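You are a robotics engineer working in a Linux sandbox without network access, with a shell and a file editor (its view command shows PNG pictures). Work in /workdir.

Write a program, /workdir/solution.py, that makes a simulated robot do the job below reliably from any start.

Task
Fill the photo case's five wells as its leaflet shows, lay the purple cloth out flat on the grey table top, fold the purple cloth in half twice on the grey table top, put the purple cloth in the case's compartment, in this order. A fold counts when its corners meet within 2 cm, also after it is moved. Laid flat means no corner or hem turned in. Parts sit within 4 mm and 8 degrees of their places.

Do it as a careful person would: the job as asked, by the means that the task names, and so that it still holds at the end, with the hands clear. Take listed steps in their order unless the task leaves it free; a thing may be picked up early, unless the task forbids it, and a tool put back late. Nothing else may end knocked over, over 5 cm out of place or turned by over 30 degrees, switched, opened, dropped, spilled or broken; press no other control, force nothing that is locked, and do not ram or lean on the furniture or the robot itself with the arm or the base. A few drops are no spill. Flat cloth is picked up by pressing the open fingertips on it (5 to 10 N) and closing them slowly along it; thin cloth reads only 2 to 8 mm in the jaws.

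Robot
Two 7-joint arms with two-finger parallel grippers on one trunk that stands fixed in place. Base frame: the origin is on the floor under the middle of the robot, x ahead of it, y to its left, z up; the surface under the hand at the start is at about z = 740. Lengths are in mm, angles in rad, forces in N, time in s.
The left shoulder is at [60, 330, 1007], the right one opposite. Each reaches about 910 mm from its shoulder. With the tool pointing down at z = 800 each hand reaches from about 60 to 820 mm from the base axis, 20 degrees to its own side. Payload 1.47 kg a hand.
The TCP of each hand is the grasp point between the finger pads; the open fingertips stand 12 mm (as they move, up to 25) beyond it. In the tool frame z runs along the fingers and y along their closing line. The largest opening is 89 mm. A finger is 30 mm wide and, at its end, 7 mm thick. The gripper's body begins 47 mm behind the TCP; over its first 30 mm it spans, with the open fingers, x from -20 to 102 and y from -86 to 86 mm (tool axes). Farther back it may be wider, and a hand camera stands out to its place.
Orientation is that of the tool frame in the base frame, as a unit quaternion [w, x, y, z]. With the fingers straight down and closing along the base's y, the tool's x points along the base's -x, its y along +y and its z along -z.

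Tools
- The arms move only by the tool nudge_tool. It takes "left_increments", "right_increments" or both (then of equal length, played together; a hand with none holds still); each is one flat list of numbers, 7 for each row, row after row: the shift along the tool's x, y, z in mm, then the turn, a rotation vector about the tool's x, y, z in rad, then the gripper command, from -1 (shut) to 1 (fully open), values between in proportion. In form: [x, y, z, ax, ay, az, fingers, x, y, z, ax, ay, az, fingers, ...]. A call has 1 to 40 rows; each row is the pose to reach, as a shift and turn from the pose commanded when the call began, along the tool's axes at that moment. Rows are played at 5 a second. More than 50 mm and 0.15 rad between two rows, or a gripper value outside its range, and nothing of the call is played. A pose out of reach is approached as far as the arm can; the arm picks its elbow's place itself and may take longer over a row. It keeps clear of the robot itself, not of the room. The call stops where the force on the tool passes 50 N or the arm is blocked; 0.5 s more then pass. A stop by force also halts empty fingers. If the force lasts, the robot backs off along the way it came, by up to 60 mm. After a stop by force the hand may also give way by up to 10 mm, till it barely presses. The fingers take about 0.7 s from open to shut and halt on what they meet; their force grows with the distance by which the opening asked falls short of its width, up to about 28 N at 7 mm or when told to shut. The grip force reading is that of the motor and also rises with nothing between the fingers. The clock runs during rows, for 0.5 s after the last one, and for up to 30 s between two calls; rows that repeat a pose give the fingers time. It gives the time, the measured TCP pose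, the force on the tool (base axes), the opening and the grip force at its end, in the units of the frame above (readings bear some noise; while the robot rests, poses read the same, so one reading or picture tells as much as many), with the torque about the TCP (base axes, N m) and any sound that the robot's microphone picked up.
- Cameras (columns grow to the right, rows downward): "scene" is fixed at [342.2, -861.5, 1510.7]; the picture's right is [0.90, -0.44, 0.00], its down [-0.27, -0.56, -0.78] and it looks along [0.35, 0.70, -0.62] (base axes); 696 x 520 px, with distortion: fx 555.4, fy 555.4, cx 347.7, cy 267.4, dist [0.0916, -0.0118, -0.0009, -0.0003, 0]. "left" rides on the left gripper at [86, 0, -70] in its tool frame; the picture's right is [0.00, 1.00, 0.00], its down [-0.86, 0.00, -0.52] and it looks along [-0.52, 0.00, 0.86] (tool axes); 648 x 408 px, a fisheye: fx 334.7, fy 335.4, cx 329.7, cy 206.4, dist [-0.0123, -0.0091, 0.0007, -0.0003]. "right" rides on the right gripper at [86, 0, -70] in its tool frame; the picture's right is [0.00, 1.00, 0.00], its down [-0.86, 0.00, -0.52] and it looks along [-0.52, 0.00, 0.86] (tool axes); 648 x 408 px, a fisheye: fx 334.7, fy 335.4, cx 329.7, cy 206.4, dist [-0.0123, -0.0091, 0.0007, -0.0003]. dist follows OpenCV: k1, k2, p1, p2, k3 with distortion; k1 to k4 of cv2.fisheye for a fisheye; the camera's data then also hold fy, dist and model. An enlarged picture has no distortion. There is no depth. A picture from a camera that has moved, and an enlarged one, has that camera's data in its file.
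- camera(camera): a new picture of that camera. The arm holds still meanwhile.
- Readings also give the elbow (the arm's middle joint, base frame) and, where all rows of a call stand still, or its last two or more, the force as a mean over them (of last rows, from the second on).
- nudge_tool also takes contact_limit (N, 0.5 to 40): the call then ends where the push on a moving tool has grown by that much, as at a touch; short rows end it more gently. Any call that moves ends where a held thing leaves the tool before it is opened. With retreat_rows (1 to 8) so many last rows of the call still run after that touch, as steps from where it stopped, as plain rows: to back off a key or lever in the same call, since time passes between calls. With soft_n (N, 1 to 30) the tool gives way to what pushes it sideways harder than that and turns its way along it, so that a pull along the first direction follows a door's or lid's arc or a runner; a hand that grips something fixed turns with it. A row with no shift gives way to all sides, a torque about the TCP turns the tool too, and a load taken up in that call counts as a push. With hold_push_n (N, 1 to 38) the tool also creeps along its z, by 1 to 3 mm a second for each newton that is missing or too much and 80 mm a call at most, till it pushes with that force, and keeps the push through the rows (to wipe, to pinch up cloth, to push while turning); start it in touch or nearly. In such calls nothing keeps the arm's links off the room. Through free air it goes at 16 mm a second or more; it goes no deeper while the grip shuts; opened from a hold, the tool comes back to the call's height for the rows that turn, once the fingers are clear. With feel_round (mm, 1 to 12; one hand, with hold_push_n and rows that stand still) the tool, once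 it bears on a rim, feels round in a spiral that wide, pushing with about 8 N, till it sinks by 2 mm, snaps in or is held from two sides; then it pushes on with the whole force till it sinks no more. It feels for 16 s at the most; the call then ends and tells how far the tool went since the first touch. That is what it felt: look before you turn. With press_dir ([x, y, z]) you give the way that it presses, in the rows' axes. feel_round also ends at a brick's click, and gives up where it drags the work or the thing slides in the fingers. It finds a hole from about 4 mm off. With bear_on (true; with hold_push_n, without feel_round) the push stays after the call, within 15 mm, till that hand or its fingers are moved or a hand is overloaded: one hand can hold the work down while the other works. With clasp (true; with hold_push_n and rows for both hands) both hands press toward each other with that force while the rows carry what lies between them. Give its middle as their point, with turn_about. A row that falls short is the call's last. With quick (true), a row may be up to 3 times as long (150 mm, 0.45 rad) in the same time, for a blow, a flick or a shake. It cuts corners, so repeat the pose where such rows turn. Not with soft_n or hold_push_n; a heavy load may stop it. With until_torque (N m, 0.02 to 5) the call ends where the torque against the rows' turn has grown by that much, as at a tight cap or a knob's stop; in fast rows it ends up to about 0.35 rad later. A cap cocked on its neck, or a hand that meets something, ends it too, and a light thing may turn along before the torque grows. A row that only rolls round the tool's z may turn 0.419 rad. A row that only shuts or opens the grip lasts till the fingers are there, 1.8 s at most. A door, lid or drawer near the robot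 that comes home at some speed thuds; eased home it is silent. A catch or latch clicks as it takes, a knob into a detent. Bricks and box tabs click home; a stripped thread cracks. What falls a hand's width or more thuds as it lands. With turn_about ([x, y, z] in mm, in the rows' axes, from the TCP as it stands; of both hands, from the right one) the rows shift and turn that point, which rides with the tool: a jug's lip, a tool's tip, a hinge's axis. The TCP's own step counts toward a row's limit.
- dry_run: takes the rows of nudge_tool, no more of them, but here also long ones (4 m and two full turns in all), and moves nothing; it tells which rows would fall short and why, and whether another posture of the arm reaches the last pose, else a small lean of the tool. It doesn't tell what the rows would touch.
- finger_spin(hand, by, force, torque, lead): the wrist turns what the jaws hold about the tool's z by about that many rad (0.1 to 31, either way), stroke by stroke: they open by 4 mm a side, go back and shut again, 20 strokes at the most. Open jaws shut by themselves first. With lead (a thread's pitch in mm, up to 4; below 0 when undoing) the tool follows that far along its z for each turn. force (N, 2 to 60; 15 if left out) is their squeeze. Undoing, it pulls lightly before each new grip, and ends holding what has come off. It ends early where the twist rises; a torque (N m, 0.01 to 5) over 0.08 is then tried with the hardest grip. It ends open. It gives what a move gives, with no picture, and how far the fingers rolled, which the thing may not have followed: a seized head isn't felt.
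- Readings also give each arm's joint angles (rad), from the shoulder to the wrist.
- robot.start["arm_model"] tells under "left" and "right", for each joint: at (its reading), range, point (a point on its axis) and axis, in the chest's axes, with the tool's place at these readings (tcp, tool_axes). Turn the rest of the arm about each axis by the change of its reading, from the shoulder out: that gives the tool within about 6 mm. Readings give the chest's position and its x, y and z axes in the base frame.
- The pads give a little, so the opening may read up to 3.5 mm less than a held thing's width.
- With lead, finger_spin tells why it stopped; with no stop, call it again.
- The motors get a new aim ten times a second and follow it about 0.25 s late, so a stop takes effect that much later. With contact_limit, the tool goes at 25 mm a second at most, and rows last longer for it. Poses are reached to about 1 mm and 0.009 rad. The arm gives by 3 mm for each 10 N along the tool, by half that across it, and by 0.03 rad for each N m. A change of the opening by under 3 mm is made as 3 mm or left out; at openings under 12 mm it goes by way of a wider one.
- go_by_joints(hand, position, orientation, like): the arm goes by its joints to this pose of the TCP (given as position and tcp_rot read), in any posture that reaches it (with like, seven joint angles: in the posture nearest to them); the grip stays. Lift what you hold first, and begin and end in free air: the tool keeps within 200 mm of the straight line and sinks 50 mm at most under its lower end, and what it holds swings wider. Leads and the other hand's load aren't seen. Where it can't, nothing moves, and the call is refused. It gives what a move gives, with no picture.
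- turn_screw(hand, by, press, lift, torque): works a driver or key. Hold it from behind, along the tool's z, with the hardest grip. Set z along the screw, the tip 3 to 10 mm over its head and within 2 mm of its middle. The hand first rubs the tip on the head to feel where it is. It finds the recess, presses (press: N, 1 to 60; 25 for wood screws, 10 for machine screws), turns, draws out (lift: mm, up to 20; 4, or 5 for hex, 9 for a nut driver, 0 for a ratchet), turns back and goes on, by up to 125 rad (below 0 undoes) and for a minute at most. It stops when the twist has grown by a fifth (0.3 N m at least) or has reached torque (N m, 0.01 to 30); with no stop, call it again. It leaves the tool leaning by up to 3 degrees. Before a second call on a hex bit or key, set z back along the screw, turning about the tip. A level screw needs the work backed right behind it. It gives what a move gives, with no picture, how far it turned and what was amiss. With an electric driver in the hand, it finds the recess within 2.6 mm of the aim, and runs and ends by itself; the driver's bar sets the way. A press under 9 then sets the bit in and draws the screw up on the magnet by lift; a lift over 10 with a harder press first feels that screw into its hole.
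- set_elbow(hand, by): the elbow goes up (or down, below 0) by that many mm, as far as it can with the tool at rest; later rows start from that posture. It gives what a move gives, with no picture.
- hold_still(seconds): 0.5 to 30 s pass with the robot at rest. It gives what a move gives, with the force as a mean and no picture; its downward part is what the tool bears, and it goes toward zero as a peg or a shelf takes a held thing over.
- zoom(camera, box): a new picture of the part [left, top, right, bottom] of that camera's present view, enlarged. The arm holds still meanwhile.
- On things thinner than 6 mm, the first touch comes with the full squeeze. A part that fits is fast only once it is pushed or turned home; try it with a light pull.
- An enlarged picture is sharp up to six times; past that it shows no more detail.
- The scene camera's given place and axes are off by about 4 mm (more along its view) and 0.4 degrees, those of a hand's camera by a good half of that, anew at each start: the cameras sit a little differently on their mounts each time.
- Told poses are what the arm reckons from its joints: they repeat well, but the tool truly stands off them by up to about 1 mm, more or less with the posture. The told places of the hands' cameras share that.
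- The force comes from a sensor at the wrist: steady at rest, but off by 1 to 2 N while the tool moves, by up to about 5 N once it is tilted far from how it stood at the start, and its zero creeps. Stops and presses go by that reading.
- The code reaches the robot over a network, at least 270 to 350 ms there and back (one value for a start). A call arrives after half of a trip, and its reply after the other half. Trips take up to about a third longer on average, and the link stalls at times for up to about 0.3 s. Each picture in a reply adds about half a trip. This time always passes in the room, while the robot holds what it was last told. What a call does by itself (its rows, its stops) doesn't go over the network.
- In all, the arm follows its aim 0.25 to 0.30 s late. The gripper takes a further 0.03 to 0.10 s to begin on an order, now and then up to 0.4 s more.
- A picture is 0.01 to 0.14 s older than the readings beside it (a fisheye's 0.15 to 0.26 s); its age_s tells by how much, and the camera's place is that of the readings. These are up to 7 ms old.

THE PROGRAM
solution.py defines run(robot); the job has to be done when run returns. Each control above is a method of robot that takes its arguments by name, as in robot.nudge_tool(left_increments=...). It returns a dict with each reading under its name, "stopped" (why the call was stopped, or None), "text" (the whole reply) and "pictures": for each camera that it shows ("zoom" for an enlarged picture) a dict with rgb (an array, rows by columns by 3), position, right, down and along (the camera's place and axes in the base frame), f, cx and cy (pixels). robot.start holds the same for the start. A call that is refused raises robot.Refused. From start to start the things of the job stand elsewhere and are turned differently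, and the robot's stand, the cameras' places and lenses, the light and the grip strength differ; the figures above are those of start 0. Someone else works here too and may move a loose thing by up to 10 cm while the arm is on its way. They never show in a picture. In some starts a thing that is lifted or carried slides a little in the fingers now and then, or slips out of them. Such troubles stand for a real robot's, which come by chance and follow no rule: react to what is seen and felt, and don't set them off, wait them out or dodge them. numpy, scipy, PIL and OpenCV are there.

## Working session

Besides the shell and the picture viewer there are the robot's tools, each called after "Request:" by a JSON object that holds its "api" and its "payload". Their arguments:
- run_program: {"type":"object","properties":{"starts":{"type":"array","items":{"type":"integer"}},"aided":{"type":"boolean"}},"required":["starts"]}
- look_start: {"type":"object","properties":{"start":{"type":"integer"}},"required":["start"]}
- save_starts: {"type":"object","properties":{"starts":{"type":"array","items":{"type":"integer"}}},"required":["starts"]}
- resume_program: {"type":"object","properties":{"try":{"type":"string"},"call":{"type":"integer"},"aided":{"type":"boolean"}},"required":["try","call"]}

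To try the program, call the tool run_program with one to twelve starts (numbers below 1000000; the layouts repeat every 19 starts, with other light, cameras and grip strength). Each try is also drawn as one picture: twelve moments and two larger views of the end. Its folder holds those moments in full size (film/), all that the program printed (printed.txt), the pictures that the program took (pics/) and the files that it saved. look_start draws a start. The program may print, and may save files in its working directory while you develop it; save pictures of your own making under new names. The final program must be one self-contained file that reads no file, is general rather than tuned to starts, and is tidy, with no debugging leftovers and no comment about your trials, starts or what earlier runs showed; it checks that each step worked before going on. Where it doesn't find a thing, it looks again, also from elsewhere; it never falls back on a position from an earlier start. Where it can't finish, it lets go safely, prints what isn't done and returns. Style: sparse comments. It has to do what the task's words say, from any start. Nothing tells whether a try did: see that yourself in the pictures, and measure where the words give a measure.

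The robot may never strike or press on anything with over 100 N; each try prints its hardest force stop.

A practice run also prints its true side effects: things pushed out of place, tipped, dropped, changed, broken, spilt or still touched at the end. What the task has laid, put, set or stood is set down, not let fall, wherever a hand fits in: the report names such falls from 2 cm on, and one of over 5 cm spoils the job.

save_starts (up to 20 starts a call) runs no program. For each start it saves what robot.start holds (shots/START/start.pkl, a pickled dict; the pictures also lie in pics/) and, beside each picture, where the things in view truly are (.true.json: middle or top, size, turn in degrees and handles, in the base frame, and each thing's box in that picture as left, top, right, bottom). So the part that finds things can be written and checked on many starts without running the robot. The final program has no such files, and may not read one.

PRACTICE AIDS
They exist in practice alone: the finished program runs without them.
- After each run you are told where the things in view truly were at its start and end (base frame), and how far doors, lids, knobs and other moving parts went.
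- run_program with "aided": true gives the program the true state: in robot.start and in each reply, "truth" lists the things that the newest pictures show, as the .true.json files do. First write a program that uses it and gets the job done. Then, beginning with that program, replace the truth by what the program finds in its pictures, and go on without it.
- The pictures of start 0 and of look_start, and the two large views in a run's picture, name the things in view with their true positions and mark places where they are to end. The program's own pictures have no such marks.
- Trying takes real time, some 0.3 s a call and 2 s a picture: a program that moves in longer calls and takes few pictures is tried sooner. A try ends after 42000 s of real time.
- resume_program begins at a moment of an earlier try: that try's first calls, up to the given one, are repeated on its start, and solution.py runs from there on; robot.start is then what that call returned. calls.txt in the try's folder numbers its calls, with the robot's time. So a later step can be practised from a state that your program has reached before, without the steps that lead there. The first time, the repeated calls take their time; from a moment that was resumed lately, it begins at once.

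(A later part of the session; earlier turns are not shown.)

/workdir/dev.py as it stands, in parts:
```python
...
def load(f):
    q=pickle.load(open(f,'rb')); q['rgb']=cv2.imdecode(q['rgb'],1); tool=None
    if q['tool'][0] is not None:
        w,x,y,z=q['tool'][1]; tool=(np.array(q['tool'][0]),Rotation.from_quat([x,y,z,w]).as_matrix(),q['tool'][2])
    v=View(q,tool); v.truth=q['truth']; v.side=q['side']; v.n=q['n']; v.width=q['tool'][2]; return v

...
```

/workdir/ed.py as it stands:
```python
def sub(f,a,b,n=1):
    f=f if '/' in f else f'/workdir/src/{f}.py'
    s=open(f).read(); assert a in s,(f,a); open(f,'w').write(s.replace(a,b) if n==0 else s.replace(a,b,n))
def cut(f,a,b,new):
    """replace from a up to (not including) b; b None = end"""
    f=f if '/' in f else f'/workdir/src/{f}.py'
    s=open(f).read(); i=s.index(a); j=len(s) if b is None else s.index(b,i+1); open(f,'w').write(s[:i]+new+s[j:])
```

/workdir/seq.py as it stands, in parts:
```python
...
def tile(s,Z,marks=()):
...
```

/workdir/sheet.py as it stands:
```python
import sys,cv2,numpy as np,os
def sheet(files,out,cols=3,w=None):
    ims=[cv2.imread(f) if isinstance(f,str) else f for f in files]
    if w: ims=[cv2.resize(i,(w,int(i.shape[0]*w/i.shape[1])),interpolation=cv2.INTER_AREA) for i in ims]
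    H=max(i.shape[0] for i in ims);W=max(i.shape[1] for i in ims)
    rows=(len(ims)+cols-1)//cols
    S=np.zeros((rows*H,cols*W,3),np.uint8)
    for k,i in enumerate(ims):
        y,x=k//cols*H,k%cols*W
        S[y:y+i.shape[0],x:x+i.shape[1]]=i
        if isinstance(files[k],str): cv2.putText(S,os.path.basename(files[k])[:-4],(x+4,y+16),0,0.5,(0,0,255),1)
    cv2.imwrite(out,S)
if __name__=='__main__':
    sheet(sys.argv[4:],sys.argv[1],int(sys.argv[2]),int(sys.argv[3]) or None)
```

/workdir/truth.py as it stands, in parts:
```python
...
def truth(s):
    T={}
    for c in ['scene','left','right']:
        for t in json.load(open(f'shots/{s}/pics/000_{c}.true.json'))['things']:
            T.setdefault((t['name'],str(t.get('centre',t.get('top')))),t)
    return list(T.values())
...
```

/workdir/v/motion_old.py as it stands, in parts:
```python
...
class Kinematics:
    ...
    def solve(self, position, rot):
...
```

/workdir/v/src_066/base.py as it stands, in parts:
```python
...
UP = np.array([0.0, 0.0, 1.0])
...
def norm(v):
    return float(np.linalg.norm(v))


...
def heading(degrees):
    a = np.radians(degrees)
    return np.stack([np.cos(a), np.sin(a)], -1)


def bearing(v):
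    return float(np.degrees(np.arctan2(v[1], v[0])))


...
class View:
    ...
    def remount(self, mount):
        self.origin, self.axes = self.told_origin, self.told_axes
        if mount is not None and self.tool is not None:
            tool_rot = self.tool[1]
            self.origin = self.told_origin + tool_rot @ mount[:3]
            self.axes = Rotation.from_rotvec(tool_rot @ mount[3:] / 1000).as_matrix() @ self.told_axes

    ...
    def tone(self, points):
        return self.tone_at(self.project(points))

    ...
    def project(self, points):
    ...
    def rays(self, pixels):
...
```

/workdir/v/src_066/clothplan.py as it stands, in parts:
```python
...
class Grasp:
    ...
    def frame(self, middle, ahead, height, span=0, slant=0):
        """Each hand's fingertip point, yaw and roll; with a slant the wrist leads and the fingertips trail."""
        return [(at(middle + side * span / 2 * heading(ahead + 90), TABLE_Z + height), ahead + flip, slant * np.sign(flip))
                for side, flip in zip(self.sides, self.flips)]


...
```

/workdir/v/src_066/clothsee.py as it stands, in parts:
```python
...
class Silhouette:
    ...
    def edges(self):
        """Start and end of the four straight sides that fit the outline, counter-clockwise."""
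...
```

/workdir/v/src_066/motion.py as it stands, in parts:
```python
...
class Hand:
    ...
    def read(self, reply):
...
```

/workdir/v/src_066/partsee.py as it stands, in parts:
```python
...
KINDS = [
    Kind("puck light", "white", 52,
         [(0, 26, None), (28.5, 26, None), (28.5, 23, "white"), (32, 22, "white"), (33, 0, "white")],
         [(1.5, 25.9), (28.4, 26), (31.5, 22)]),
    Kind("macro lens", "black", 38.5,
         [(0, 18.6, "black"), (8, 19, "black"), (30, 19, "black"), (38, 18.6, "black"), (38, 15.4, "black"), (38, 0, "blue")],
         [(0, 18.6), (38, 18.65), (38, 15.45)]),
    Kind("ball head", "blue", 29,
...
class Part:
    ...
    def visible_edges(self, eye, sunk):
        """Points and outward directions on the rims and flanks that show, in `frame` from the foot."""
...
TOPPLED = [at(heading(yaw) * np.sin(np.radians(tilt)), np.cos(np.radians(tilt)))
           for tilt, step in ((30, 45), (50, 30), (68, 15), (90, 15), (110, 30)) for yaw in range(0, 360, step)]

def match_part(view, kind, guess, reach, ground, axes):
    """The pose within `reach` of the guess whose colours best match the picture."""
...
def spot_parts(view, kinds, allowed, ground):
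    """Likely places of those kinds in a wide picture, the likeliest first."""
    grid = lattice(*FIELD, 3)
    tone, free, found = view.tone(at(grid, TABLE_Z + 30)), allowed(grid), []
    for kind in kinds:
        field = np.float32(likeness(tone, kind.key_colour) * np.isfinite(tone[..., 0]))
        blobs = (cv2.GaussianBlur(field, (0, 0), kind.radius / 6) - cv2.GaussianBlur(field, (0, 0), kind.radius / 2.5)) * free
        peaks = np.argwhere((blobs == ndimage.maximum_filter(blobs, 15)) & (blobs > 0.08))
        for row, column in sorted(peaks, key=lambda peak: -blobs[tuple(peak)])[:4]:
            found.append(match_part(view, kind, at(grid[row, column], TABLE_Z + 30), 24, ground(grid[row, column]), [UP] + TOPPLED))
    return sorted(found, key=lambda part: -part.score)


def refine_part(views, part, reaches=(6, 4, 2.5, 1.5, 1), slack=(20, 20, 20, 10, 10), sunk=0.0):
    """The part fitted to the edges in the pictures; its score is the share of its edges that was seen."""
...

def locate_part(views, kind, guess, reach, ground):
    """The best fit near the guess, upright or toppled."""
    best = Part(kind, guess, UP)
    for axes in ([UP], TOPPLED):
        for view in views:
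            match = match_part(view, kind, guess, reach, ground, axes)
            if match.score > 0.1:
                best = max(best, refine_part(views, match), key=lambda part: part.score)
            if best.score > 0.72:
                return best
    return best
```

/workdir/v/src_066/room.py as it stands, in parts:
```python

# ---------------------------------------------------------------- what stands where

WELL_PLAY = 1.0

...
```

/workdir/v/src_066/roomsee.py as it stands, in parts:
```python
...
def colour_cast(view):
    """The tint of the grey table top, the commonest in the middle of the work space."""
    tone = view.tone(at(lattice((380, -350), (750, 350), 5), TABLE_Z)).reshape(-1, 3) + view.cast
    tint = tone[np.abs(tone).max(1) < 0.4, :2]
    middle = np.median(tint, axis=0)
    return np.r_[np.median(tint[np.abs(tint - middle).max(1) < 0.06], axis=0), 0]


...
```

View /workdir/v/a.png

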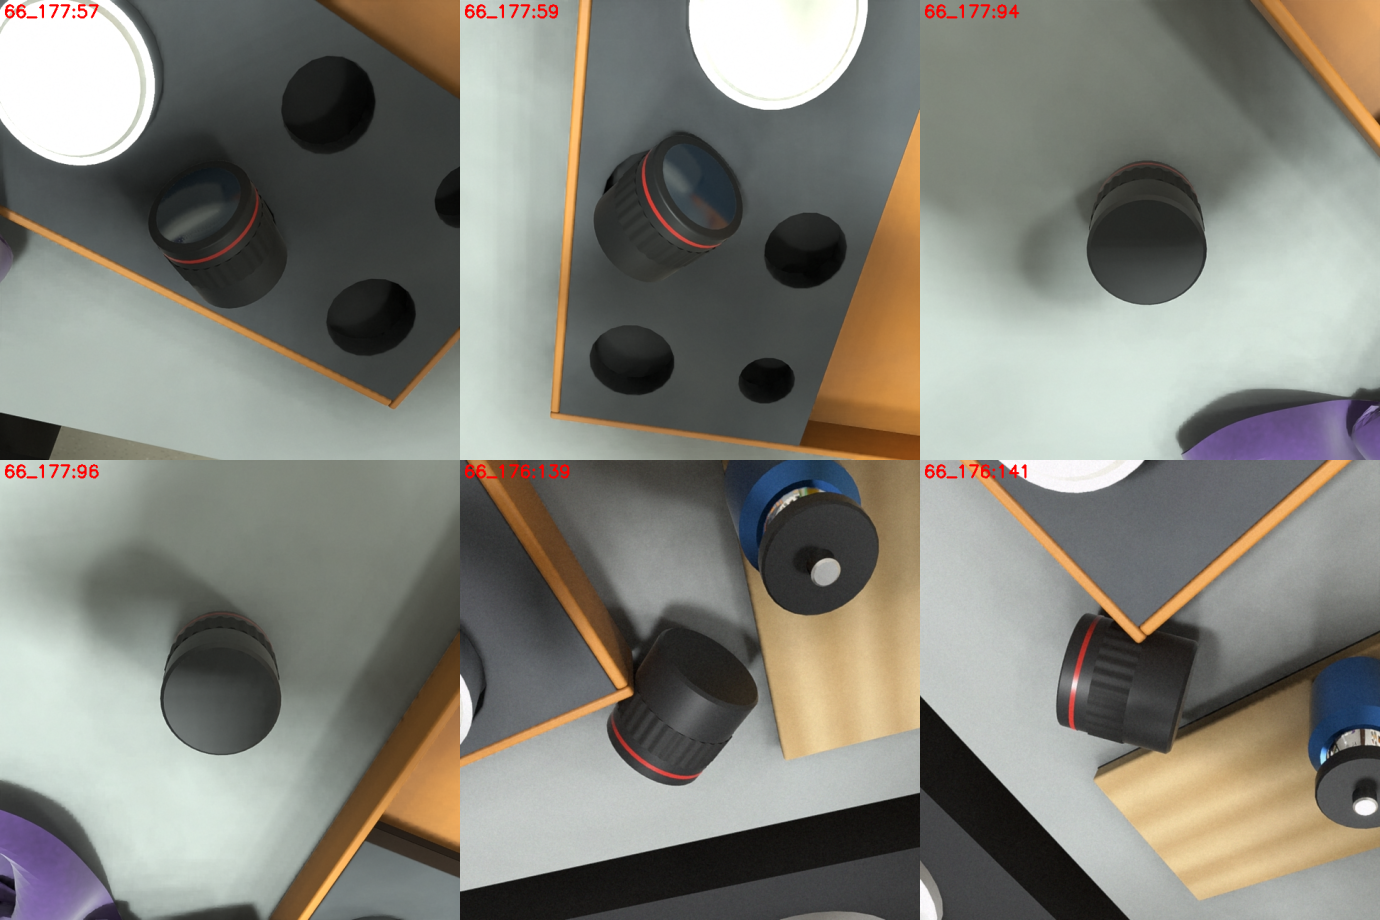

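```bash
cd /workdir; cat > v/lens1.py <<'E'
from dev import *
import re
def mount(d):
    m=re.search(r'calibrated (\[.*?\])',open(d+'/log.txt').read()); return np.array(eval(m.group(1)))
def pair(d,ns):
    vs=[load(f'{d}/pk/{n:03d}.pkl') for n in ns]
    w=load(sorted(glob.glob(d+'/pk/*.pkl'))[1]); c=colour_cast(w)
    for v in vs: v.remount(mount(d)); v.cast=c
    return vs
if __name__=='__main__':
  K=KINDS[1]
  for d,ns in (('runs/066_start177',(57,59)),('runs/066_start176',(139,141)),('runs/066_start177',(94,96))):
    vs=pair(d,ns); T=vs[-1].truth['macro lens']; print(T)
    c=np.array(T['centre'],float) if ns[0]!=94 else np.array([537,-15,759.])
    res=[]
    for ax in [UP,-UP]+TOPPLED[::2]:
        p=refine_part(vs,Part(K,c,ax)); res.append(p)
    res.sort(key=lambda p:-p.score)
    for p in res[:6]: print('  ',p.centre.round(1),round(p.tilt),round(bearing(p.axis)),round(p.score,2))
    p=res[0]
    for v in vs:
        F=p.frame(v.origin); hs=np.arange(0,38.1,1)
        pts=p.foot+np.stack([np.c_[np.tile(18.8*heading(a),(len(hs),1)),hs] for a in range(-40,41,10)])@F
        t=np.nanmedian(v.tone(pts),axis=0); print((t[:,0]*100).round().astype(int)); print((t[:,1]*100).round().astype(int));print((t[:,2]*100).round().astype(int))
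E
./py v/lens1.py
```

```text
{'name': 'macro lens', 'centre': [387.0, -162.0, 777.0], 'size': [38.0, 38.0, 38.0], 'yaw': 9.0, 'tilt': 63, 'foot_top_z': [747.0, 807.0]}
   [ 387.1 -160.8  777.2] 123 -138 0.63
   [ 387.2 -160.6  777.3] 57 42 0.62
   [ 387.3 -160.5  777.4] 57 41 0.59
   [ 387.2 -160.6  777.7] 54 42 0.51
   [ 387.6 -160.7  775.2] 79 38 0.47
   [ 387.8 -160.3  776.3] 99 -141 0.45
[47 94 71 13  4  3  3  3  3  4  4  4  4  4  4  4  4  4  4  4  4  3  2  3
  3  3  3  3  3  3  4  3  3  3  4  3  3  2  1]
[ 4  7  6  2  1  1  1  2  2  2  2  2  2  2  2  2  1  2  2  2  2  1  1  1
  1  0  0  1  1  1  1  1  1  1  0  1  1  0 -3]
[-105  -80  -92 -108 -122 -122 -126 -136 -131 -130 -129 -127 -126 -128
 -126 -128 -127 -126 -126 -126 -122 -124 -118 -117 -117 -117 -116 -117
 -117 -117 -116 -116 -116 -115 -116 -114 -114 -112  -80]
[25 95 83 29  3  3  3  2  3  3  3  3  3  3  2  3  3  3  3  3  2  3  2  3
  3  3  3  2  3  3  3  3  3  3  3  3  3  2  1]
[ 0  6  5  2  0 -1 -1  0  0  0  0  0  0  0  0  0  0  0  0  0  1  0 -1  0
  0  0 -1 -1  0  0  0  0  0  0  0  0  0 -1 -3]
[ -83  -43  -51  -76  -87  -90  -99 -110 -100 -101 -101 -100 -101 -102
 -102 -103 -104 -103 -103 -104 -103  -99  -99 -100 -101 -102 -103 -102
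 -103 -105 -105 -106 -107 -107 -106 -108 -106  -92  -71]
{'name': 'macro lens', 'centre': [293.0, -305.0, 759.0], 'size': [38.0, 38.0, 38.0], 'yaw': -135.0, 'tilt': 90, 'foot_top_z': [733.0, 784.0]}
   [ 293.  -305.   758.6] 88 135 0.76
   [ 293.  -305.1  758.6] 89 135 0.76
   [ 292.9 -305.   758.5] 92 -46 0.72
   [ 292.9 -305.   758.5] 92 -46 0.71
   [ 292.9 -305.1  758.5] 89 134 0.7
   [ 292.8 -305.1  758.5] 91 -46 0.68
[  7   2   3   3   2   2   2   2   2   2   2   1   1   2   3   2   1   3
   3   3   2   3   4   3   2   3   3   2   2   2   1   2  19 100  87  11
   2   2   1]
[ 6  2  1 -1 -2 -2 -2 -2 -2 -3 -2 -1 -1 -2 -3 -2 -2 -1 -1 -1  0 -2 -1 -1
  0  0  0  0  1 -2 -2 -3 -2  6  4 -3 -2 -2 -1]
[-134 -107  -94  -85  -84  -84  -89  -87  -85  -87  -85  -85  -85  -86
  -83  -86  -86 -102  -85  -88  -85  -87  -87  -87  -88  -88  -89  -87
  -87  -81  -88  -86  -83  -40  -52  -82  -87  -87  -11]
[  6   6   3   3   3   3   3   3   3   3   4   3   3   4   3   3   3   4
   3   3   4   2   2   2   3   3   4   3   2   2   2   3  62 113  35   3
   2   3   0]
[ 6  3  1 -1 -1 -1  0 -1  0  0 -1  1  0 -1 -1  0  0  1  0  0 -1 -1 -1  0
 -1 -1  0 -1  0 -1 -2 -2  1  8 -1 -2 -2 -2 -1]
[ -83 -122  -96  -93  -90  -90  -94  -91  -92  -93  -95  -96  -95  -92
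  -94  -93  -99 -108 -102  -95  -93  -89  -88  -84  -83  -83  -82  -79
  -79  -80  -80  -81  -66  -39  -78  -81  -79  -81   -6]
{'name': 'macro lens', 'centre': [547.0, -7.0, 834.0], 'size': [38.0, 38.0, 38.0], 'yaw': -6.0, 'tilt': 175, 'foot_top_z': [813.0, 856.0]}
   [537.  -15.  758.3] 178 178 0.65
   [536.9 -15.1 758.2] 3 -5 0.53
   [537.3 -15.2 758.5] 0 -11 0.44
   [534.  -14.6 765. ] 28 0 0.4
   [537.3 -12.3 765.6] 26 -73 0.39
   [533.4 -12.2 753.3] 84 -150 0.3
[ 6  6  6  6  6  5  6  5  6  6  5  6  6  5  6  5  5  5  6  6  6  6  6  6
  6  6  6  6  6  6  6  7 14 23 29 28 23 13  5]
[3 4 4 4 4 4 5 4 4 4 4 4 4 4 4 4 4 5 5 5 5 5 5 5 5 5 4 5 5 5 4 4 4 4 4 4 5
 4 3]
[ -95  -95  -99  -99  -98  -98  -97  -96  -96  -96  -96  -94  -93  -94
  -94  -97 -108 -125 -130 -127 -127 -127 -128 -128 -128 -128 -129 -128
 -126 -124 -114 -102  -97  -88  -82  -80  -80  -80  -73]
[ 5  4  3  3  3  3  4  4  3  3  3  3  3  3  3  3  3  4  4  4  5  5  5  5
  5  5  4  4  4  4  4  4  5  5  5  6 11 16 25]
[3 3 3 3 3 4 3 3 3 3 3 3 3 4 3 3 3 3 3 4 4 4 4 3 3 4 4 3 4 4 4 4 4 4 4 4 4
 4 5]
[-102 -101  -98  -97  -97  -96  -96  -96  -94  -94  -94  -94  -93  -91
  -91  -92  -92  -97 -114 -123 -133 -127 -125 -123 -124 -124 -125 -125
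 -124 -123 -123 -123 -120 -117 -110 -104  -97  -90  -86]
```

```bash
cd /workdir; cat > v/lens2.py <<'E'
from dev import *
exec(open('v/lens1.py').read().split("if __name__")[0])
from sheet import sheet
K=KINDS[1]; K.rims=np.array([(0, 18.6), (32.3,18.8),(34.1,18.8),(38, 18.65), (38, 15.45)],float)
ims=[]
for d,ns in (('runs/066_start177',(57,59)),('runs/066_start176',(139,141)),('runs/066_start177',(94,96))):
    vs=pair(d,ns); T=vs[-1].truth['macro lens']
    c=np.array(T['centre'],float) if ns[0]!=94 else np.array([537,-15,759.])
    t=time.time()
    res=[refine_part(vs,Part(K,c,ax)) for ax in [UP,-UP]+TOPPLED[::2]]
    res.sort(key=lambda p:-p.score); print((time.time()-t)/len(res))
    for p in res[:6]: print('  ',p.centre.round(1),round(p.tilt),round(bearing(p.axis)),round(p.score,2))
    p=res[0]
    for v in vs:
        im=v.rgb[:,:,::-1].copy(); im=cv2.convertScaleAbs(im,alpha=1.7); pts,_=p.visible_edges(v.origin,0)
        for q in v.project(p.foot+pts@p.frame(v.origin)): cv2.circle(im,tuple(np.int32(q)),1,(0,255,0),-1)
        ims.append(im)
sheet(ims,'v/a.png',3,460)
E
./py v/lens2.py
```

```text
0.029650001298813594
   [ 387.3 -160.5  776.7] 62 42 0.76
   [ 387.3 -160.5  776.8] 62 42 0.75
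   [ 385.2 -162.4  775.8] 120 -138 0.57
   [ 387.2 -160.6  777. ] 59 42 0.55
   [ 387.5 -160.4  776. ] 74 47 0.42
   [ 387.9 -159.9  777.5] 77 39 0.39
0.028828513054620652
   [ 293.5 -305.1  759.2] 89 135 0.81
   [ 293.3 -305.   759. ] 88 134 0.8
   [ 293.  -305.   758.6] 92 -45 0.61
   [ 290.6 -307.2  753. ] 59 -134 0.53
   [ 296.6 -305.8  762.1] 97 -49 0.51
   [ 294.8 -303.3  758.6] 85 144 0.45
0.0290561800911313
   [537.2 -15.  758.4] 178 171 0.68
   [534.5 -14.6 765.7] 27 -2 0.42
   [537.9 -15.5 763.7] 2 163 0.41
   [536.8 -14.9 758.7] 5 -24 0.4
   [537.7 -12.9 765.5] 23 -75 0.39
   [536.8 -17.2 760.5] 8 73 0.38
```

View /workdir/v/a.png

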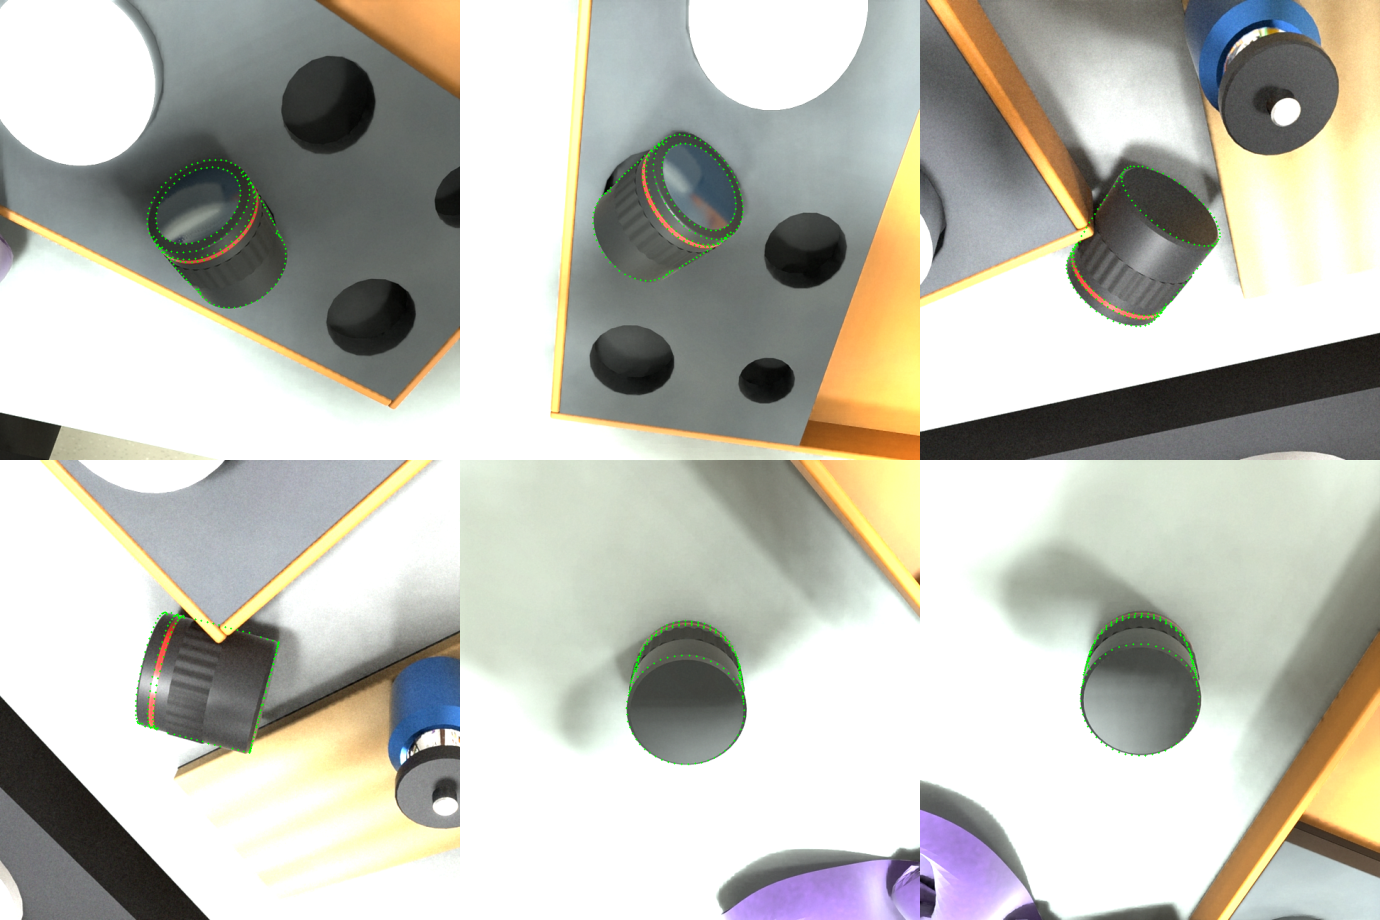

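```bash
cd /workdir; cp -r src v/src_066b; cat > v/p78.py <<'E'
from ed import *
sub('partsee','[(0, 18.6), (38, 18.65), (38, 15.45)])','[(0, 18.6), (32.3, 18.8), (34.1, 18.8), (38, 18.65), (38, 15.45)])')
sub('partsee','(90, 15), (110, 30))','(90, 15), (110, 30), (140, 45), (180, 360))')
sub('partsee','-blobs[tuple(peak)])[:4]','-blobs[tuple(peak)])[:8]')
cut('partsee','def locate_part','\n\n# ---------------------------------------------------------------- what stands' if 0 else None,'''def locate_part(views, kind, guess, reach, ground):
    """The best fit near the guess: upright, toppled as its colours suggest, or else any way up in that place."""
    best = Part(kind, guess, UP)
    for axes, view in product(([UP], TOPPLED), views):
        match = match_part(view, kind, guess, reach, ground, axes)
        if match.score > 0.1:
            best = max(best, refine_part(views, match), key=lambda part: part.score)
        if best.score > 0.72:
            return best
    for axis in [UP] + TOPPLED if best.score > 0.3 else []:
        best = max(best, refine_part(views, Part(kind, best.centre, axis)), key=lambda part: part.score)
    return best
''')
E
./py v/p78.py; tail -c 900 src/partsee.py; head -5 src/room.py
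cat > v/insp.py <<'E'
from dev import *
exec(open('v/lens1.py').read().split("if __name__")[0])
out=[]
for d in sorted(glob.glob(sys.argv[1])):
    if not os.path.exists(d+'/log.txt'): continue
    L=open(d+'/log.txt').read().split('\n'); z=[]
    if not any('calibrated' in l for l in L): continue
    for l in L:
        m=re.match(r'\[(\d+)\] zoom',l)
        if m: z.append(int(m.group(1)))
        m=re.match(r'  inspect (\w+ \w+) (\[.*?\]) (\S+) (\S+) (.*)',l)
        if m:
            name,c,tilt,score=m.group(1),np.array(eval(m.group(2))),float(m.group(3)),float(m.group(4))
            if score>72 and (name!='macro lens' or tilt<8 and np.random.rand()<.7): continue
            if not os.path.exists(f'{d}/pk/{z[-1]:03d}.pkl'): continue
            vs=pair(d,z[-2:]); K=[k for k in KINDS if k.name==name][0]; T=vs[-1].truth.get(name)
            A=sum(np.eye(3)-np.outer(v.axes[:,2],v.axes[:,2]) for v in vs); b=sum((np.eye(3)-np.outer(v.axes[:,2],v.axes[:,2]))@v.origin for v in vs); g=np.linalg.solve(A,b)
            t=time.time(); p=locate_part(vs,K,g,30,max(740,g[2]-K.radius-5))
            e=norm(p.centre-T['centre']) if T else -1
            print(d[5:],z[-1],name,'old',round(tilt),round(score),round(norm(c-T['centre'])) if T else -1,'new',round(p.tilt),round(p.score*100),'err',round(e),'true tilt',T and T.get('tilt'),round(time.time()-t,1),flush=True)
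E
(./py v/insp.py 'runs/06[3-6]*' > v/i1.txt 2>&1 &) ; timeout 500 ./py v/insp.py 'runs/06[0-2]*' > v/i2.txt 2>&1; sleep 20; wc -l v/i1.txt v/i2.txt
```

```text
ing(values).T, outward @ frame

        values, seen = fit_edges(views, outline, np.zeros(5), (reach,), any_step, slack)
        part = Part(part.kind, part.centre + values[:3], swing(values) @ part.axis, seen)
    return part


def locate_part(views, kind, guess, reach, ground):
    """The best fit near the guess: upright, toppled as its colours suggest, or else any way up in that place."""
    best = Part(kind, guess, UP)
    for axes, view in product(([UP], TOPPLED), views):
        match = match_part(view, kind, guess, reach, ground, axes)
        if match.score > 0.1:
            best = max(best, refine_part(views, match), key=lambda part: part.score)
        if best.score > 0.72:
            return best
    for axis in [UP] + TOPPLED if best.score > 0.3 else []:
        best = max(best, refine_part(views, Part(kind, best.centre, axis)), key=lambda part: part.score)
    return best


# ---------------------------------------------------------------- what stands where

WELL_PLAY = 1.0
 10 v/i1.txt
  0 v/i2.txt
 10 total
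```

```bash
cd /workdir; cat v/i1.txt; ls runs | tail -60 | tr '\n' ' '; for r in 05 06; do grep -l "inspect" runs/$r*/log.txt | cut -c6-8 | uniq -c; done; pgrep -af insp.py
```

```text
066_start176 41 macro lens old 1 85 1 new 44 43 err 65 true tilt 0 3.3
066_start176 53 macro lens old 120 33 127 new 15 27 err 163 true tilt 90 0.4
066_start176 57 macro lens old 3 23 52 new 59 38 err 118 true tilt 90 3.1
066_start176 63 macro lens old 3 46 431 new 105 49 err 418 true tilt 90 3.1
066_start176 67 macro lens old 8 29 197 new 4 24 err 223 true tilt 90 0.4
066_start176 73 macro lens old 109 29 165 new 103 39 err 189 true tilt 90 3.1
066_start176 77 macro lens old 12 30 132 new 47 25 err 200 true tilt 90 0.4
066_start176 83 macro lens old 96 55 3 new 141 35 err 83 true tilt 90 3.0
066_start176 97 macro lens old 3 23 53 new 149 29 err 110 true tilt 90 0.3
066_start176 101 macro lens old 68 43 198 new 6 23 err 233 true tilt 90 0.4
066_start176 107 macro lens old 88 46 449 new 92 46 err 426 true tilt 90 3.1
066_start176 111 macro lens old 109 28 141 new 102 36 err 155 true tilt 90 3.1
055_start133 055_start134 055_start136 055_start137 055_start138 056_start132 057_start132 058_start132 059_start132 060_start132 061_start132 062_start132 063_start139 063_start140 063_start141 063_start142 063_start143 063_start144 063_start145 063_start146 063_start147 063_start148 063_start149 063_start150 064_start151 064_start152 064_start153 064_start154 064_start155 064_start156 064_start157 064_start158 064_start159 064_start160 064_start161 064_start162 065_start163 065_start164 065_start165 065_start166 065_start167 065_start168 065_start169 065_start170 065_start171 065_start172 065_start173 065_start175 066_start176 066_start177 066_start178 066_start179 066_start180 066_start181 066_start182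 066_start183 066_start184 066_start185 066_start186 066_start187      12 053
     12 066
```

```bash
cd /workdir; pkill -f insp.py; grep -l "inspect" runs/*/log.txt | cut -c6-8 | uniq -c | tr '\n' ' '; python3 - <<'E'
s=open('v/insp.py').read()
s=s.replace("A=sum(np.eye(3)-np.outer(v.axes[:,2],v.axes[:,2]) for v in vs); b=sum((np.eye(3)-np.outer(v.axes[:,2],v.axes[:,2]))@v.origin for v in vs)","P=[np.eye(3)-np.outer(r,r) for r in (v.rays(v.size/2) for v in vs)]; A=sum(P); b=sum(p@v.origin for p,v in zip(P,vs))")
s=s.replace("max(740,g[2]-K.radius-5)","740 if g[2]<763 else 749 if g[2]<775 else 766")
open('v/insp.py','w').write(s)
E
(timeout 560 ./py v/insp.py 'runs/066*' > v/i1.txt 2>&1 &) ; timeout 560 ./py v/insp.py 'runs/0[0-5]*' > v/i2.txt 2>&1; sleep 5; cat v/i1.txt; wc -l v/i2.txt
```

```text
      4 017      11 041      12 047      12 053      12 066 066_start176 53 macro lens old 120 33 127 new 20 56 err 131 true tilt 90 3.1
066_start176 57 macro lens old 3 23 52 new 12 23 err 67 true tilt 90 0.4
066_start176 63 macro lens old 3 46 431 new 81 50 err 464 true tilt 90 3.1
066_start176 67 macro lens old 8 29 197 new 93 42 err 205 true tilt 90 3.0
066_start176 73 macro lens old 109 29 165 new 99 40 err 180 true tilt 90 3.1
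066_start176 77 macro lens old 12 30 132 new 153 60 err 134 true tilt 90 3.0
066_start176 83 macro lens old 96 55 3 new 89 80 err 1 true tilt 90 3.0
066_start176 97 macro lens old 3 23 53 new 76 27 err 90 true tilt 90 0.3
066_start176 101 macro lens old 68 43 198 new 172 29 err 214 true tilt 90 0.3
066_start176 107 macro lens old 88 46 449 new 104 48 err 436 true tilt 90 3.0
066_start176 111 macro lens old 109 28 141 new 146 25 err 178 true tilt 90 0.3
066_start176 117 macro lens old 16 27 165 new 7 27 err 188 true tilt 90 0.3
066_start176 121 macro lens old 15 34 128 new 153 64 err 135 true tilt 90 2.9
066_start176 127 macro lens old 89 79 1 new 90 83 err 2 true tilt 90 3.2
066_start176 141 macro lens old 88 78 1 new 88 80 err 0 true tilt 90 0.4
066_start176 151 macro lens old 102 31 74 new 102 39 err 66 true tilt 90 3.1
066_start176 155 macro lens old 68 41 198 new 88 41 err 213 true tilt 90 2.8
066_start176 161 macro lens old 3 41 430 new 103 53 err 430 true tilt 90 2.8
066_start176 165 macro lens old 14 25 166 new 143 26 err 178 true tilt 90 0.4
066_start176 171 macro lens old 92 28 190 new 15 28 err 162 true tilt 90 0.4
066_start176 175 macro lens old 14 36 129 new 154 66 err 134 true tilt 90 3.0
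066_start176 181 macro lens old 102 45 5 new 90 79 err 1 true tilt 90 3.0
066_start176 185 macro lens old 96 23 355 new 5 22 err 338 true tilt 90 0.4
066_start176 191 macro lens old 1 22 51 new 39 24 err 72 true tilt 90 0.4
066_start176 195 macro lens old 11 26 198 new 166 44 err 196 true tilt 90 2.8
066_start177 59 macro lens old 113 60 2 new 62 76 err 1 true tilt 63 3.1
066_start177 78 macro lens old 4 48 77 new 179 70 err 77 true tilt 175 3.0
066_start177 86 macro lens old 12 42 239 new 160 48 err 240 true tilt 175 3.0
066_start177 90 macro lens old 110 20 467 new 19 17 err 450 true tilt 175 0.3
066_start177 96 macro lens old 3 55 77 new 178 67 err 77 true tilt 175 2.9
066_start177 349 macro lens old 4 38 9 new 141 20 err 51 true tilt 180 0.3
066_start177 353 macro lens old 93 28 11 new 141 29 err 10 true tilt 180 0.3
066_start177 360 macro lens old 79 45 180 new 101 24 err 179 true tilt 180 0.3
066_start177 364 macro lens old 125 9 197 new 136 15 err 176 true tilt 180 0.3
066_start177 370 macro lens old 84 30 212 new 82 24 err 213 true tilt 180 0.4
066_start177 374 macro lens old 86 24 335 new 90 15 err 363 true tilt 180 0.4
066_start177 380 macro lens old 11 21 303 new 4 16 err 303 true tilt 180 0.3
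066_start177 384 macro lens old 7 16 289 new 4 15 err 288 true tilt 180 0.3
066_start177 390 macro lens old 117 14 208 new 91 19 err 193 true tilt 180 0.4
066_start177 394 macro lens old 9 17 461 new 4 18 err 457 true tilt 180 0.3
066_start177 400 macro lens old 11 24 540 new 12 22 err 532 true tilt 180 0.3
066_start177 404 macro lens old 3 18 339 new 129 20 err 342 true tilt 180 0.4
066_start180 41 macro lens old 88 31 60 new 178 29 err 63 true tilt 0 0.4
066_start180 67 ball head old 8 17 68 new 46 18 err 45 true tilt 0 0.5
066_start181 41 macro lens old 3 76 4 new 2 77 err 4 true tilt 0 0.1
066_start181 53 macro lens old 0 88 2 new 0 83 err 2 true tilt 0 0.0
066_start181 75 macro lens old 5 67 3 new 6 69 err 3 true tilt 0 3.1
066_start181 101 macro lens old 5 66 3 new 6 69 err 3 true tilt 0 3.1
066_start181 153 macro lens old 4 62 3 new 7 69 err 3 true tilt 0 3.0
066_start182 40 macro lens old 0 91 1 new 0 78 err 1 true tilt 0 0.1
066_start182 60 ball head old 0 0 62 new 0 0 err 63 true tilt 0 0.3
066_start183 79 ball head old 90 55 24 new 168 28 err 26 true tilt 90 0.3
066_start183 97 ball head old 5 16 24 new 9 16 err 25 true tilt 90 0.3
066_start183 362 macro lens old 1 68 1 new 1 66 err 1 true tilt 0 3.0
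066_start184 60 ball head old 14 13 111 new 25 10 err 90 true tilt 0 0.3
066_start184 89 macro lens old 20 56 3 new 5 64 err 1 true tilt 0 3.0
066_start185 21 puck light old 1 70 1 new 179 82 err 2 true tilt 0 2.4
066_start185 53 macro lens old 0 88 1 new 0 78 err 1 true tilt 0 0.0
066_start185 95 ball head old 4 54 2 new 4 55 err 2 true tilt 0 2.5
066_start186 62 ball head old 45 26 126 new 45 26 err 124 true tilt 0 0.3
066_start187 41 macro lens old 0 89 2 new 1 77 err 2 true tilt 0 0.0
134 v/i2.txt
```

```bash
cd /workdir; cat > v/p79.py <<'E'
from ed import *
cut('partsee','def locate_part','\n\n# ---------------------------------------------------------------- what stands','''def locate_part(views, kind, guess, reach, ground):
    """The best fit near the guess, upright or toppled; which end of a black part is which shows only in its edges."""
    fits = [Part(kind, guess, UP)]
    for axes, view in product(([UP], TOPPLED), views):
        match = match_part(view, kind, guess, reach, ground, axes)
        if match.score > 0.1:
            fits.append(refine_part(views, match))
            if kind.key_colour == "black":
                fits.append(refine_part(views, Part(kind, fits[-1].centre, -fits[-1].axis)))
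        best = max(fits, key=lambda part: part.score)
        if best.score > 0.72:
            break
    return best
''')
E
./py v/p79.py; cp v/i2.txt v/i2a.txt;  awk '$11<6 || $8<6' v/i2a.txt | head -0
(timeout 560 ./py v/insp.py 'runs/066*' > v/i1.txt 2>&1 &) ; timeout 560 ./py v/insp.py 'runs/0[45]*' > v/i2.txt 2>&1; sleep 5; cat v/i1.txt v/i2.txt | awk '{e=$13; o=$8; if (e<=6 || o<=6) print "T",$0; else if ($11>40) print "F",$0}' | sed 's/macro lens/lens/; s/_start/_/; s/true tilt//' | sort | awk '!($1=="T" && $(NF-4)>74 && ($(NF-5)-$(NF-1))^2<64)'
```

```text
F 041_58 53 lens old 116 39 824 new 152 49 err 805  90 3.8
F 041_58 59 lens old 4 30 812 new 71 48 err 806  90 3.7
F 041_58 65 lens old 6 39 810 new 25 58 err 783  90 2.9
F 041_58 71 lens old 7 41 808 new 162 58 err 792  90 2.9
F 041_58 77 lens old 73 40 822 new 65 45 err 832  90 3.7
F 041_58 85 lens old 104 32 797 new 157 57 err 785  90 3.5
F 041_60 53 lens old 12 27 209 new 161 55 err 209  0 3.2
F 041_60 59 lens old 17 24 208 new 160 53 err 209  0 3.7
F 041_60 65 lens old 104 22 208 new 155 56 err 211  0 3.3
F 041_60 71 lens old 9 23 210 new 155 53 err 206  0 3.0
F 041_66 52 lens old 8 25 192 new 152 50 err 191  0 3.1
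F 041_66 59 lens old 11 25 193 new 153 51 err 190  0 3.8
F 041_66 65 lens old 13 23 191 new 153 51 err 193  0 3.3
F 041_66 77 lens old 10 24 193 new 152 49 err 192  0 2.7
F 041_66 83 lens old 11 24 192 new 147 42 err 190  0 3.3
F 041_67 145 lens old 85 37 285 new 87 47 err 287  0 3.3
F 047_71 61 ball head old 3 34 107 new 137 46 err 103  0 2.4
F 047_72 93 lens old 11 21 67 new 23 44 err 69  0 3.3
F 053_91 62 ball head old 36 32 106 new 23 52 err 7  0 3.1
F 053_93 60 ball head old 0 0 58 new 24 46 err 8  0 3.0
F 066_176 107 lens old 88 46 449 new 104 48 err 436  90 3.4
F 066_176 121 lens old 15 34 128 new 153 64 err 135  90 3.1
F 066_176 155 lens old 68 41 198 new 88 41 err 213  90 3.3
F 066_176 161 lens old 3 41 430 new 103 53 err 430  90 3.3
F 066_176 175 lens old 14 36 129 new 154 66 err 134  90 3.4
F 066_176 195 lens old 11 26 198 new 166 44 err 196  90 3.0
F 066_176 53 lens old 120 33 127 new 20 56 err 131  90 3.8
F 066_176 63 lens old 3 46 431 new 81 50 err 464  90 3.7
F 066_176 67 lens old 8 29 197 new 93 42 err 205  90 2.9
F 066_176 77 lens old 12 30 132 new 153 60 err 134  90 3.1
F 066_177 78 lens old 4 48 77 new 179 70 err 77  175 3.1
F 066_177 86 lens old 12 42 239 new 160 48 err 240  175 2.9
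F 066_177 96 lens old 3 55 77 new 178 67 err 77  175 3.1
T 041_63 162 ball head old 33 24 33 new 0 69 err 1  0 2.9
T 041_63 197 ball head old 9 35 17 new 0 71 err 1  0 2.6
T 041_63 204 ball head old 4 56 3 new 4 57 err 3  0 3.0
T 041_63 88 ball head old 5 52 3 new 0 67 err 2  0 3.4
T 041_67 119 puck light old 4 64 2 new 175 65 err 2  0 2.6
T 041_67 170 lens old 23 62 7 new 7 65 err 2  0 3.5
T 041_67 190 ball head old 3 59 1 new 3 59 err 1  0 2.8
T 041_67 210 putty pot old 8 68 1 new 1 74 err 2  0 2.4
T 041_68 182 ball head old 0 68 1 new 0 68 err 1  0 3.0
T 041_68 211 ball head old 1 68 1 new 1 68 err 1  0 2.8
T 041_68 239 ball head old 4 54 1 new 4 56 err 1  0 2.8
T 041_68 265 putty pot old 9 66 2 new 28 69 err 6  0 2.1
T 047_69 191 lens old 6 65 1 new 6 67 err 1  0 3.4
T 047_70 200 lens old 8 66 2 new 8 66 err 2  0 3.0
T 047_70 62 lens old 9 66 2 new 5 64 err 2  0 3.1
T 047_72 63 lens old 10 70 4 new 10 65 err 4  0 3.2
T 047_75 88 lens old 6 59 4 new 7 65 err 3  0 3.4
T 047_80 116 lens old 4 67 0 new 6 69 err 1  0 3.5
T 047_80 120 ball head old 1 68 1 new 1 70 err 1  0 2.7
T 047_80 175 lens old 1 72 1 new 6 66 err 1  0 3.0
T 047_80 63 lens old 6 67 1 new 5 67 err 1  0 3.1
T 047_81 141 lens old 3 77 2 new 3 69 err 2  0 2.7
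T 047_81 63 lens old 2 74 2 new 3 67 err 2  0 2.9
T 047_83 64 lens old 6 62 3 new 6 63 err 3  0 2.9
T 053_102 148 ball head old 4 59 1 new 4 60 err 1  0 2.7
T 053_102 97 lens old 1 78 1 new 1 70 err 1  0 3.6
T 053_88 121 puck light old 5 56 2 new 179 78 err 3  0 3.5
T 053_89 20 puck light old 14 43 5 new 179 90 err 3  0 2.6
T 053_89 92 lens old 4 69 2 new 4 68 err 2  0 3.2
T 053_93 20 puck light old 0 65 2 new 180 85 err 3  0 3.1
T 053_95 90 ball head old 4 54 2 new 1 61 err 2  0 3.0
T 053_98 83 lens old 4 66 2 new 7 64 err 2  0 3.6
T 066_181 101 lens old 5 66 3 new 6 69 err 3  0 3.6
T 066_181 127 lens old 3 73 3 new 6 69 err 3  0 3.4
T 066_181 153 lens old 4 62 3 new 7 69 err 3  0 4.2
T 066_181 75 lens old 5 67 3 new 6 69 err 3  0 3.1
T 066_183 362 lens old 1 68 1 new 1 66 err 1  0 3.1
T 066_184 89 lens old 20 56 3 new 5 64 err 1  0 2.9
T 066_185 21 puck light old 1 70 1 new 179 82 err 2  0 2.4
T 066_185 95 ball head old 4 54 2 new 4 55 err 2  0 2.6
T 066_187 329 lens old 1 74 2 new 1 66 err 2  0 3.4Traceback (most recent call last):
  File "/workdir/v/p79.py", line 2, in <module>
    cut('partsee','def locate_part','\n\n# ---------------------------------------------------------------- what stands','''def locate_part(views, kind, guess, reach, ground):
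    ~~~^^^^^^^^^^^^^^^^^^^^^^^^^^^^^^^^^^^^^^^^^^^^^^^^^^^^^^^^^^^^^^^^^^^^^^^^^^^^^^^^^^^^^^^^^^^^^^^^^^^^^^^^^^^^^^^^^^^^^^^^^^^^^^^^^^^^^^^^^^^^^^^^^^^^^^^^^^^^^^^^^^^^^^^^
        """The best fit near the guess, upright or toppled; which end of a black part is which shows only in its edges."""
        ^^^^^^^^^^^^^^^^^^^^^^^^^^^^^^^^^^^^^^^^^^^^^^^^^^^^^^^^^^^^^^^^^^^^^^^^^^^^^^^^^^^^^^^^^^^^^^^^^^^^^^^^^^^^^^^^^^
    ...<10 lines>...
        return best
        ^^^^^^^^^^^
    ''')
    ^^^^
  File "/workdir/ed.py", line 7, in cut
    s=open(f).read(); i=s.index(a); j=len(s) if b is None else s.index(b,i+1); open(f,'w').write(s[:i]+new+s[j:])
                                                               ~~~~~~~^^^^^^^
ValueError: substring not found
```

```bash
cd /workdir; sed -i "s/'\\\\n\\\\n# ---------------------------------------------------------------- what stands'/None/" v/p79.py; ./py v/p79.py; tail -16 src/partsee.py
cat > v/isum.sh <<'E'
cat v/i1.txt v/i2.txt | sed 's/macro lens/lens/; s/ball head/head/; s/puck light/puck/; s/putty pot/pot/; s/lens spray/spray/; s/_start/_/; s/true tilt//' | awk '{if ($12<=8 || $7<=8) {if ($10<62 || ($9-$13)^2>100) print "T",$0} else if ($10>42) print "F",$0}' | sort
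E
(timeout 560 ./py v/insp.py 'runs/066*' > v/i1.txt 2>&1 &) ; timeout 560 ./py v/insp.py 'runs/0[45]*' > v/i2.txt 2>&1; sleep 5; bash v/isum.sh
```

```text
    return part


def locate_part(views, kind, guess, reach, ground):
    """The best fit near the guess, upright or toppled; which end of a black part is which shows only in its edges."""
    fits = [Part(kind, guess, UP)]
    for axes, view in product(([UP], TOPPLED), views):
        match = match_part(view, kind, guess, reach, ground, axes)
        if match.score > 0.1:
            fits.append(refine_part(views, match))
            if kind.key_colour == "black":
                fits.append(refine_part(views, Part(kind, fits[-1].centre, -fits[-1].axis)))
        best = max(fits, key=lambda part: part.score)
        if best.score > 0.72:
            break
    return best
F 041_58 65 lens old 6 39 810 new 169 45 err 806  90 0.5
F 041_58 71 lens old 7 41 808 new 173 45 err 807  90 0.6
F 041_60 59 lens old 17 24 208 new 168 43 err 210  0 0.5
F 041_60 65 lens old 104 22 208 new 158 45 err 212  0 0.7
F 041_66 59 lens old 11 25 193 new 149 46 err 190  0 0.6
F 041_66 77 lens old 10 24 193 new 141 44 err 193  0 0.5
F 053_93 60 head old 0 0 58 new 23 45 err 9  0 0.3
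F 066_176 107 lens old 88 46 449 new 89 45 err 435  90 0.5
F 066_176 161 lens old 3 41 430 new 91 48 err 431  90 0.5
F 066_176 63 lens old 3 46 431 new 76 52 err 414  90 0.5
F 066_177 78 lens old 4 48 77 new 179 70 err 77  175 0.5
F 066_177 86 lens old 12 42 239 new 167 45 err 238  175 0.6
F 066_177 96 lens old 3 55 77 new 178 69 err 77  175 0.7
T 041_63 204 head old 4 56 3 new 4 57 err 3  0 0.4
T 041_67 190 head old 3 59 1 new 3 58 err 1  0 0.4
T 041_68 239 head old 4 54 1 new 4 56 err 1  0 0.4
T 047_80 175 lens old 1 72 1 new 7 49 err 6  0 0.5
T 053_102 148 head old 4 59 1 new 3 59 err 1  0 0.4
T 053_88 121 puck old 5 56 2 new 5 56 err 2  0 0.3
T 053_89 20 puck old 14 43 5 new 18 41 err 6  0 0.3
T 053_91 62 head old 36 32 106 new 25 38 err 8  0 0.4
T 053_95 90 head old 4 54 2 new 4 54 err 2  0 0.4
T 066_176 181 lens old 102 45 5 new 167 40 err 13  90 0.6
T 066_177 59 lens old 113 60 2 new 131 33 err 12  63 0.5
T 066_185 95 head old 4 54 2 new 4 53 err 2  0 0.3
```

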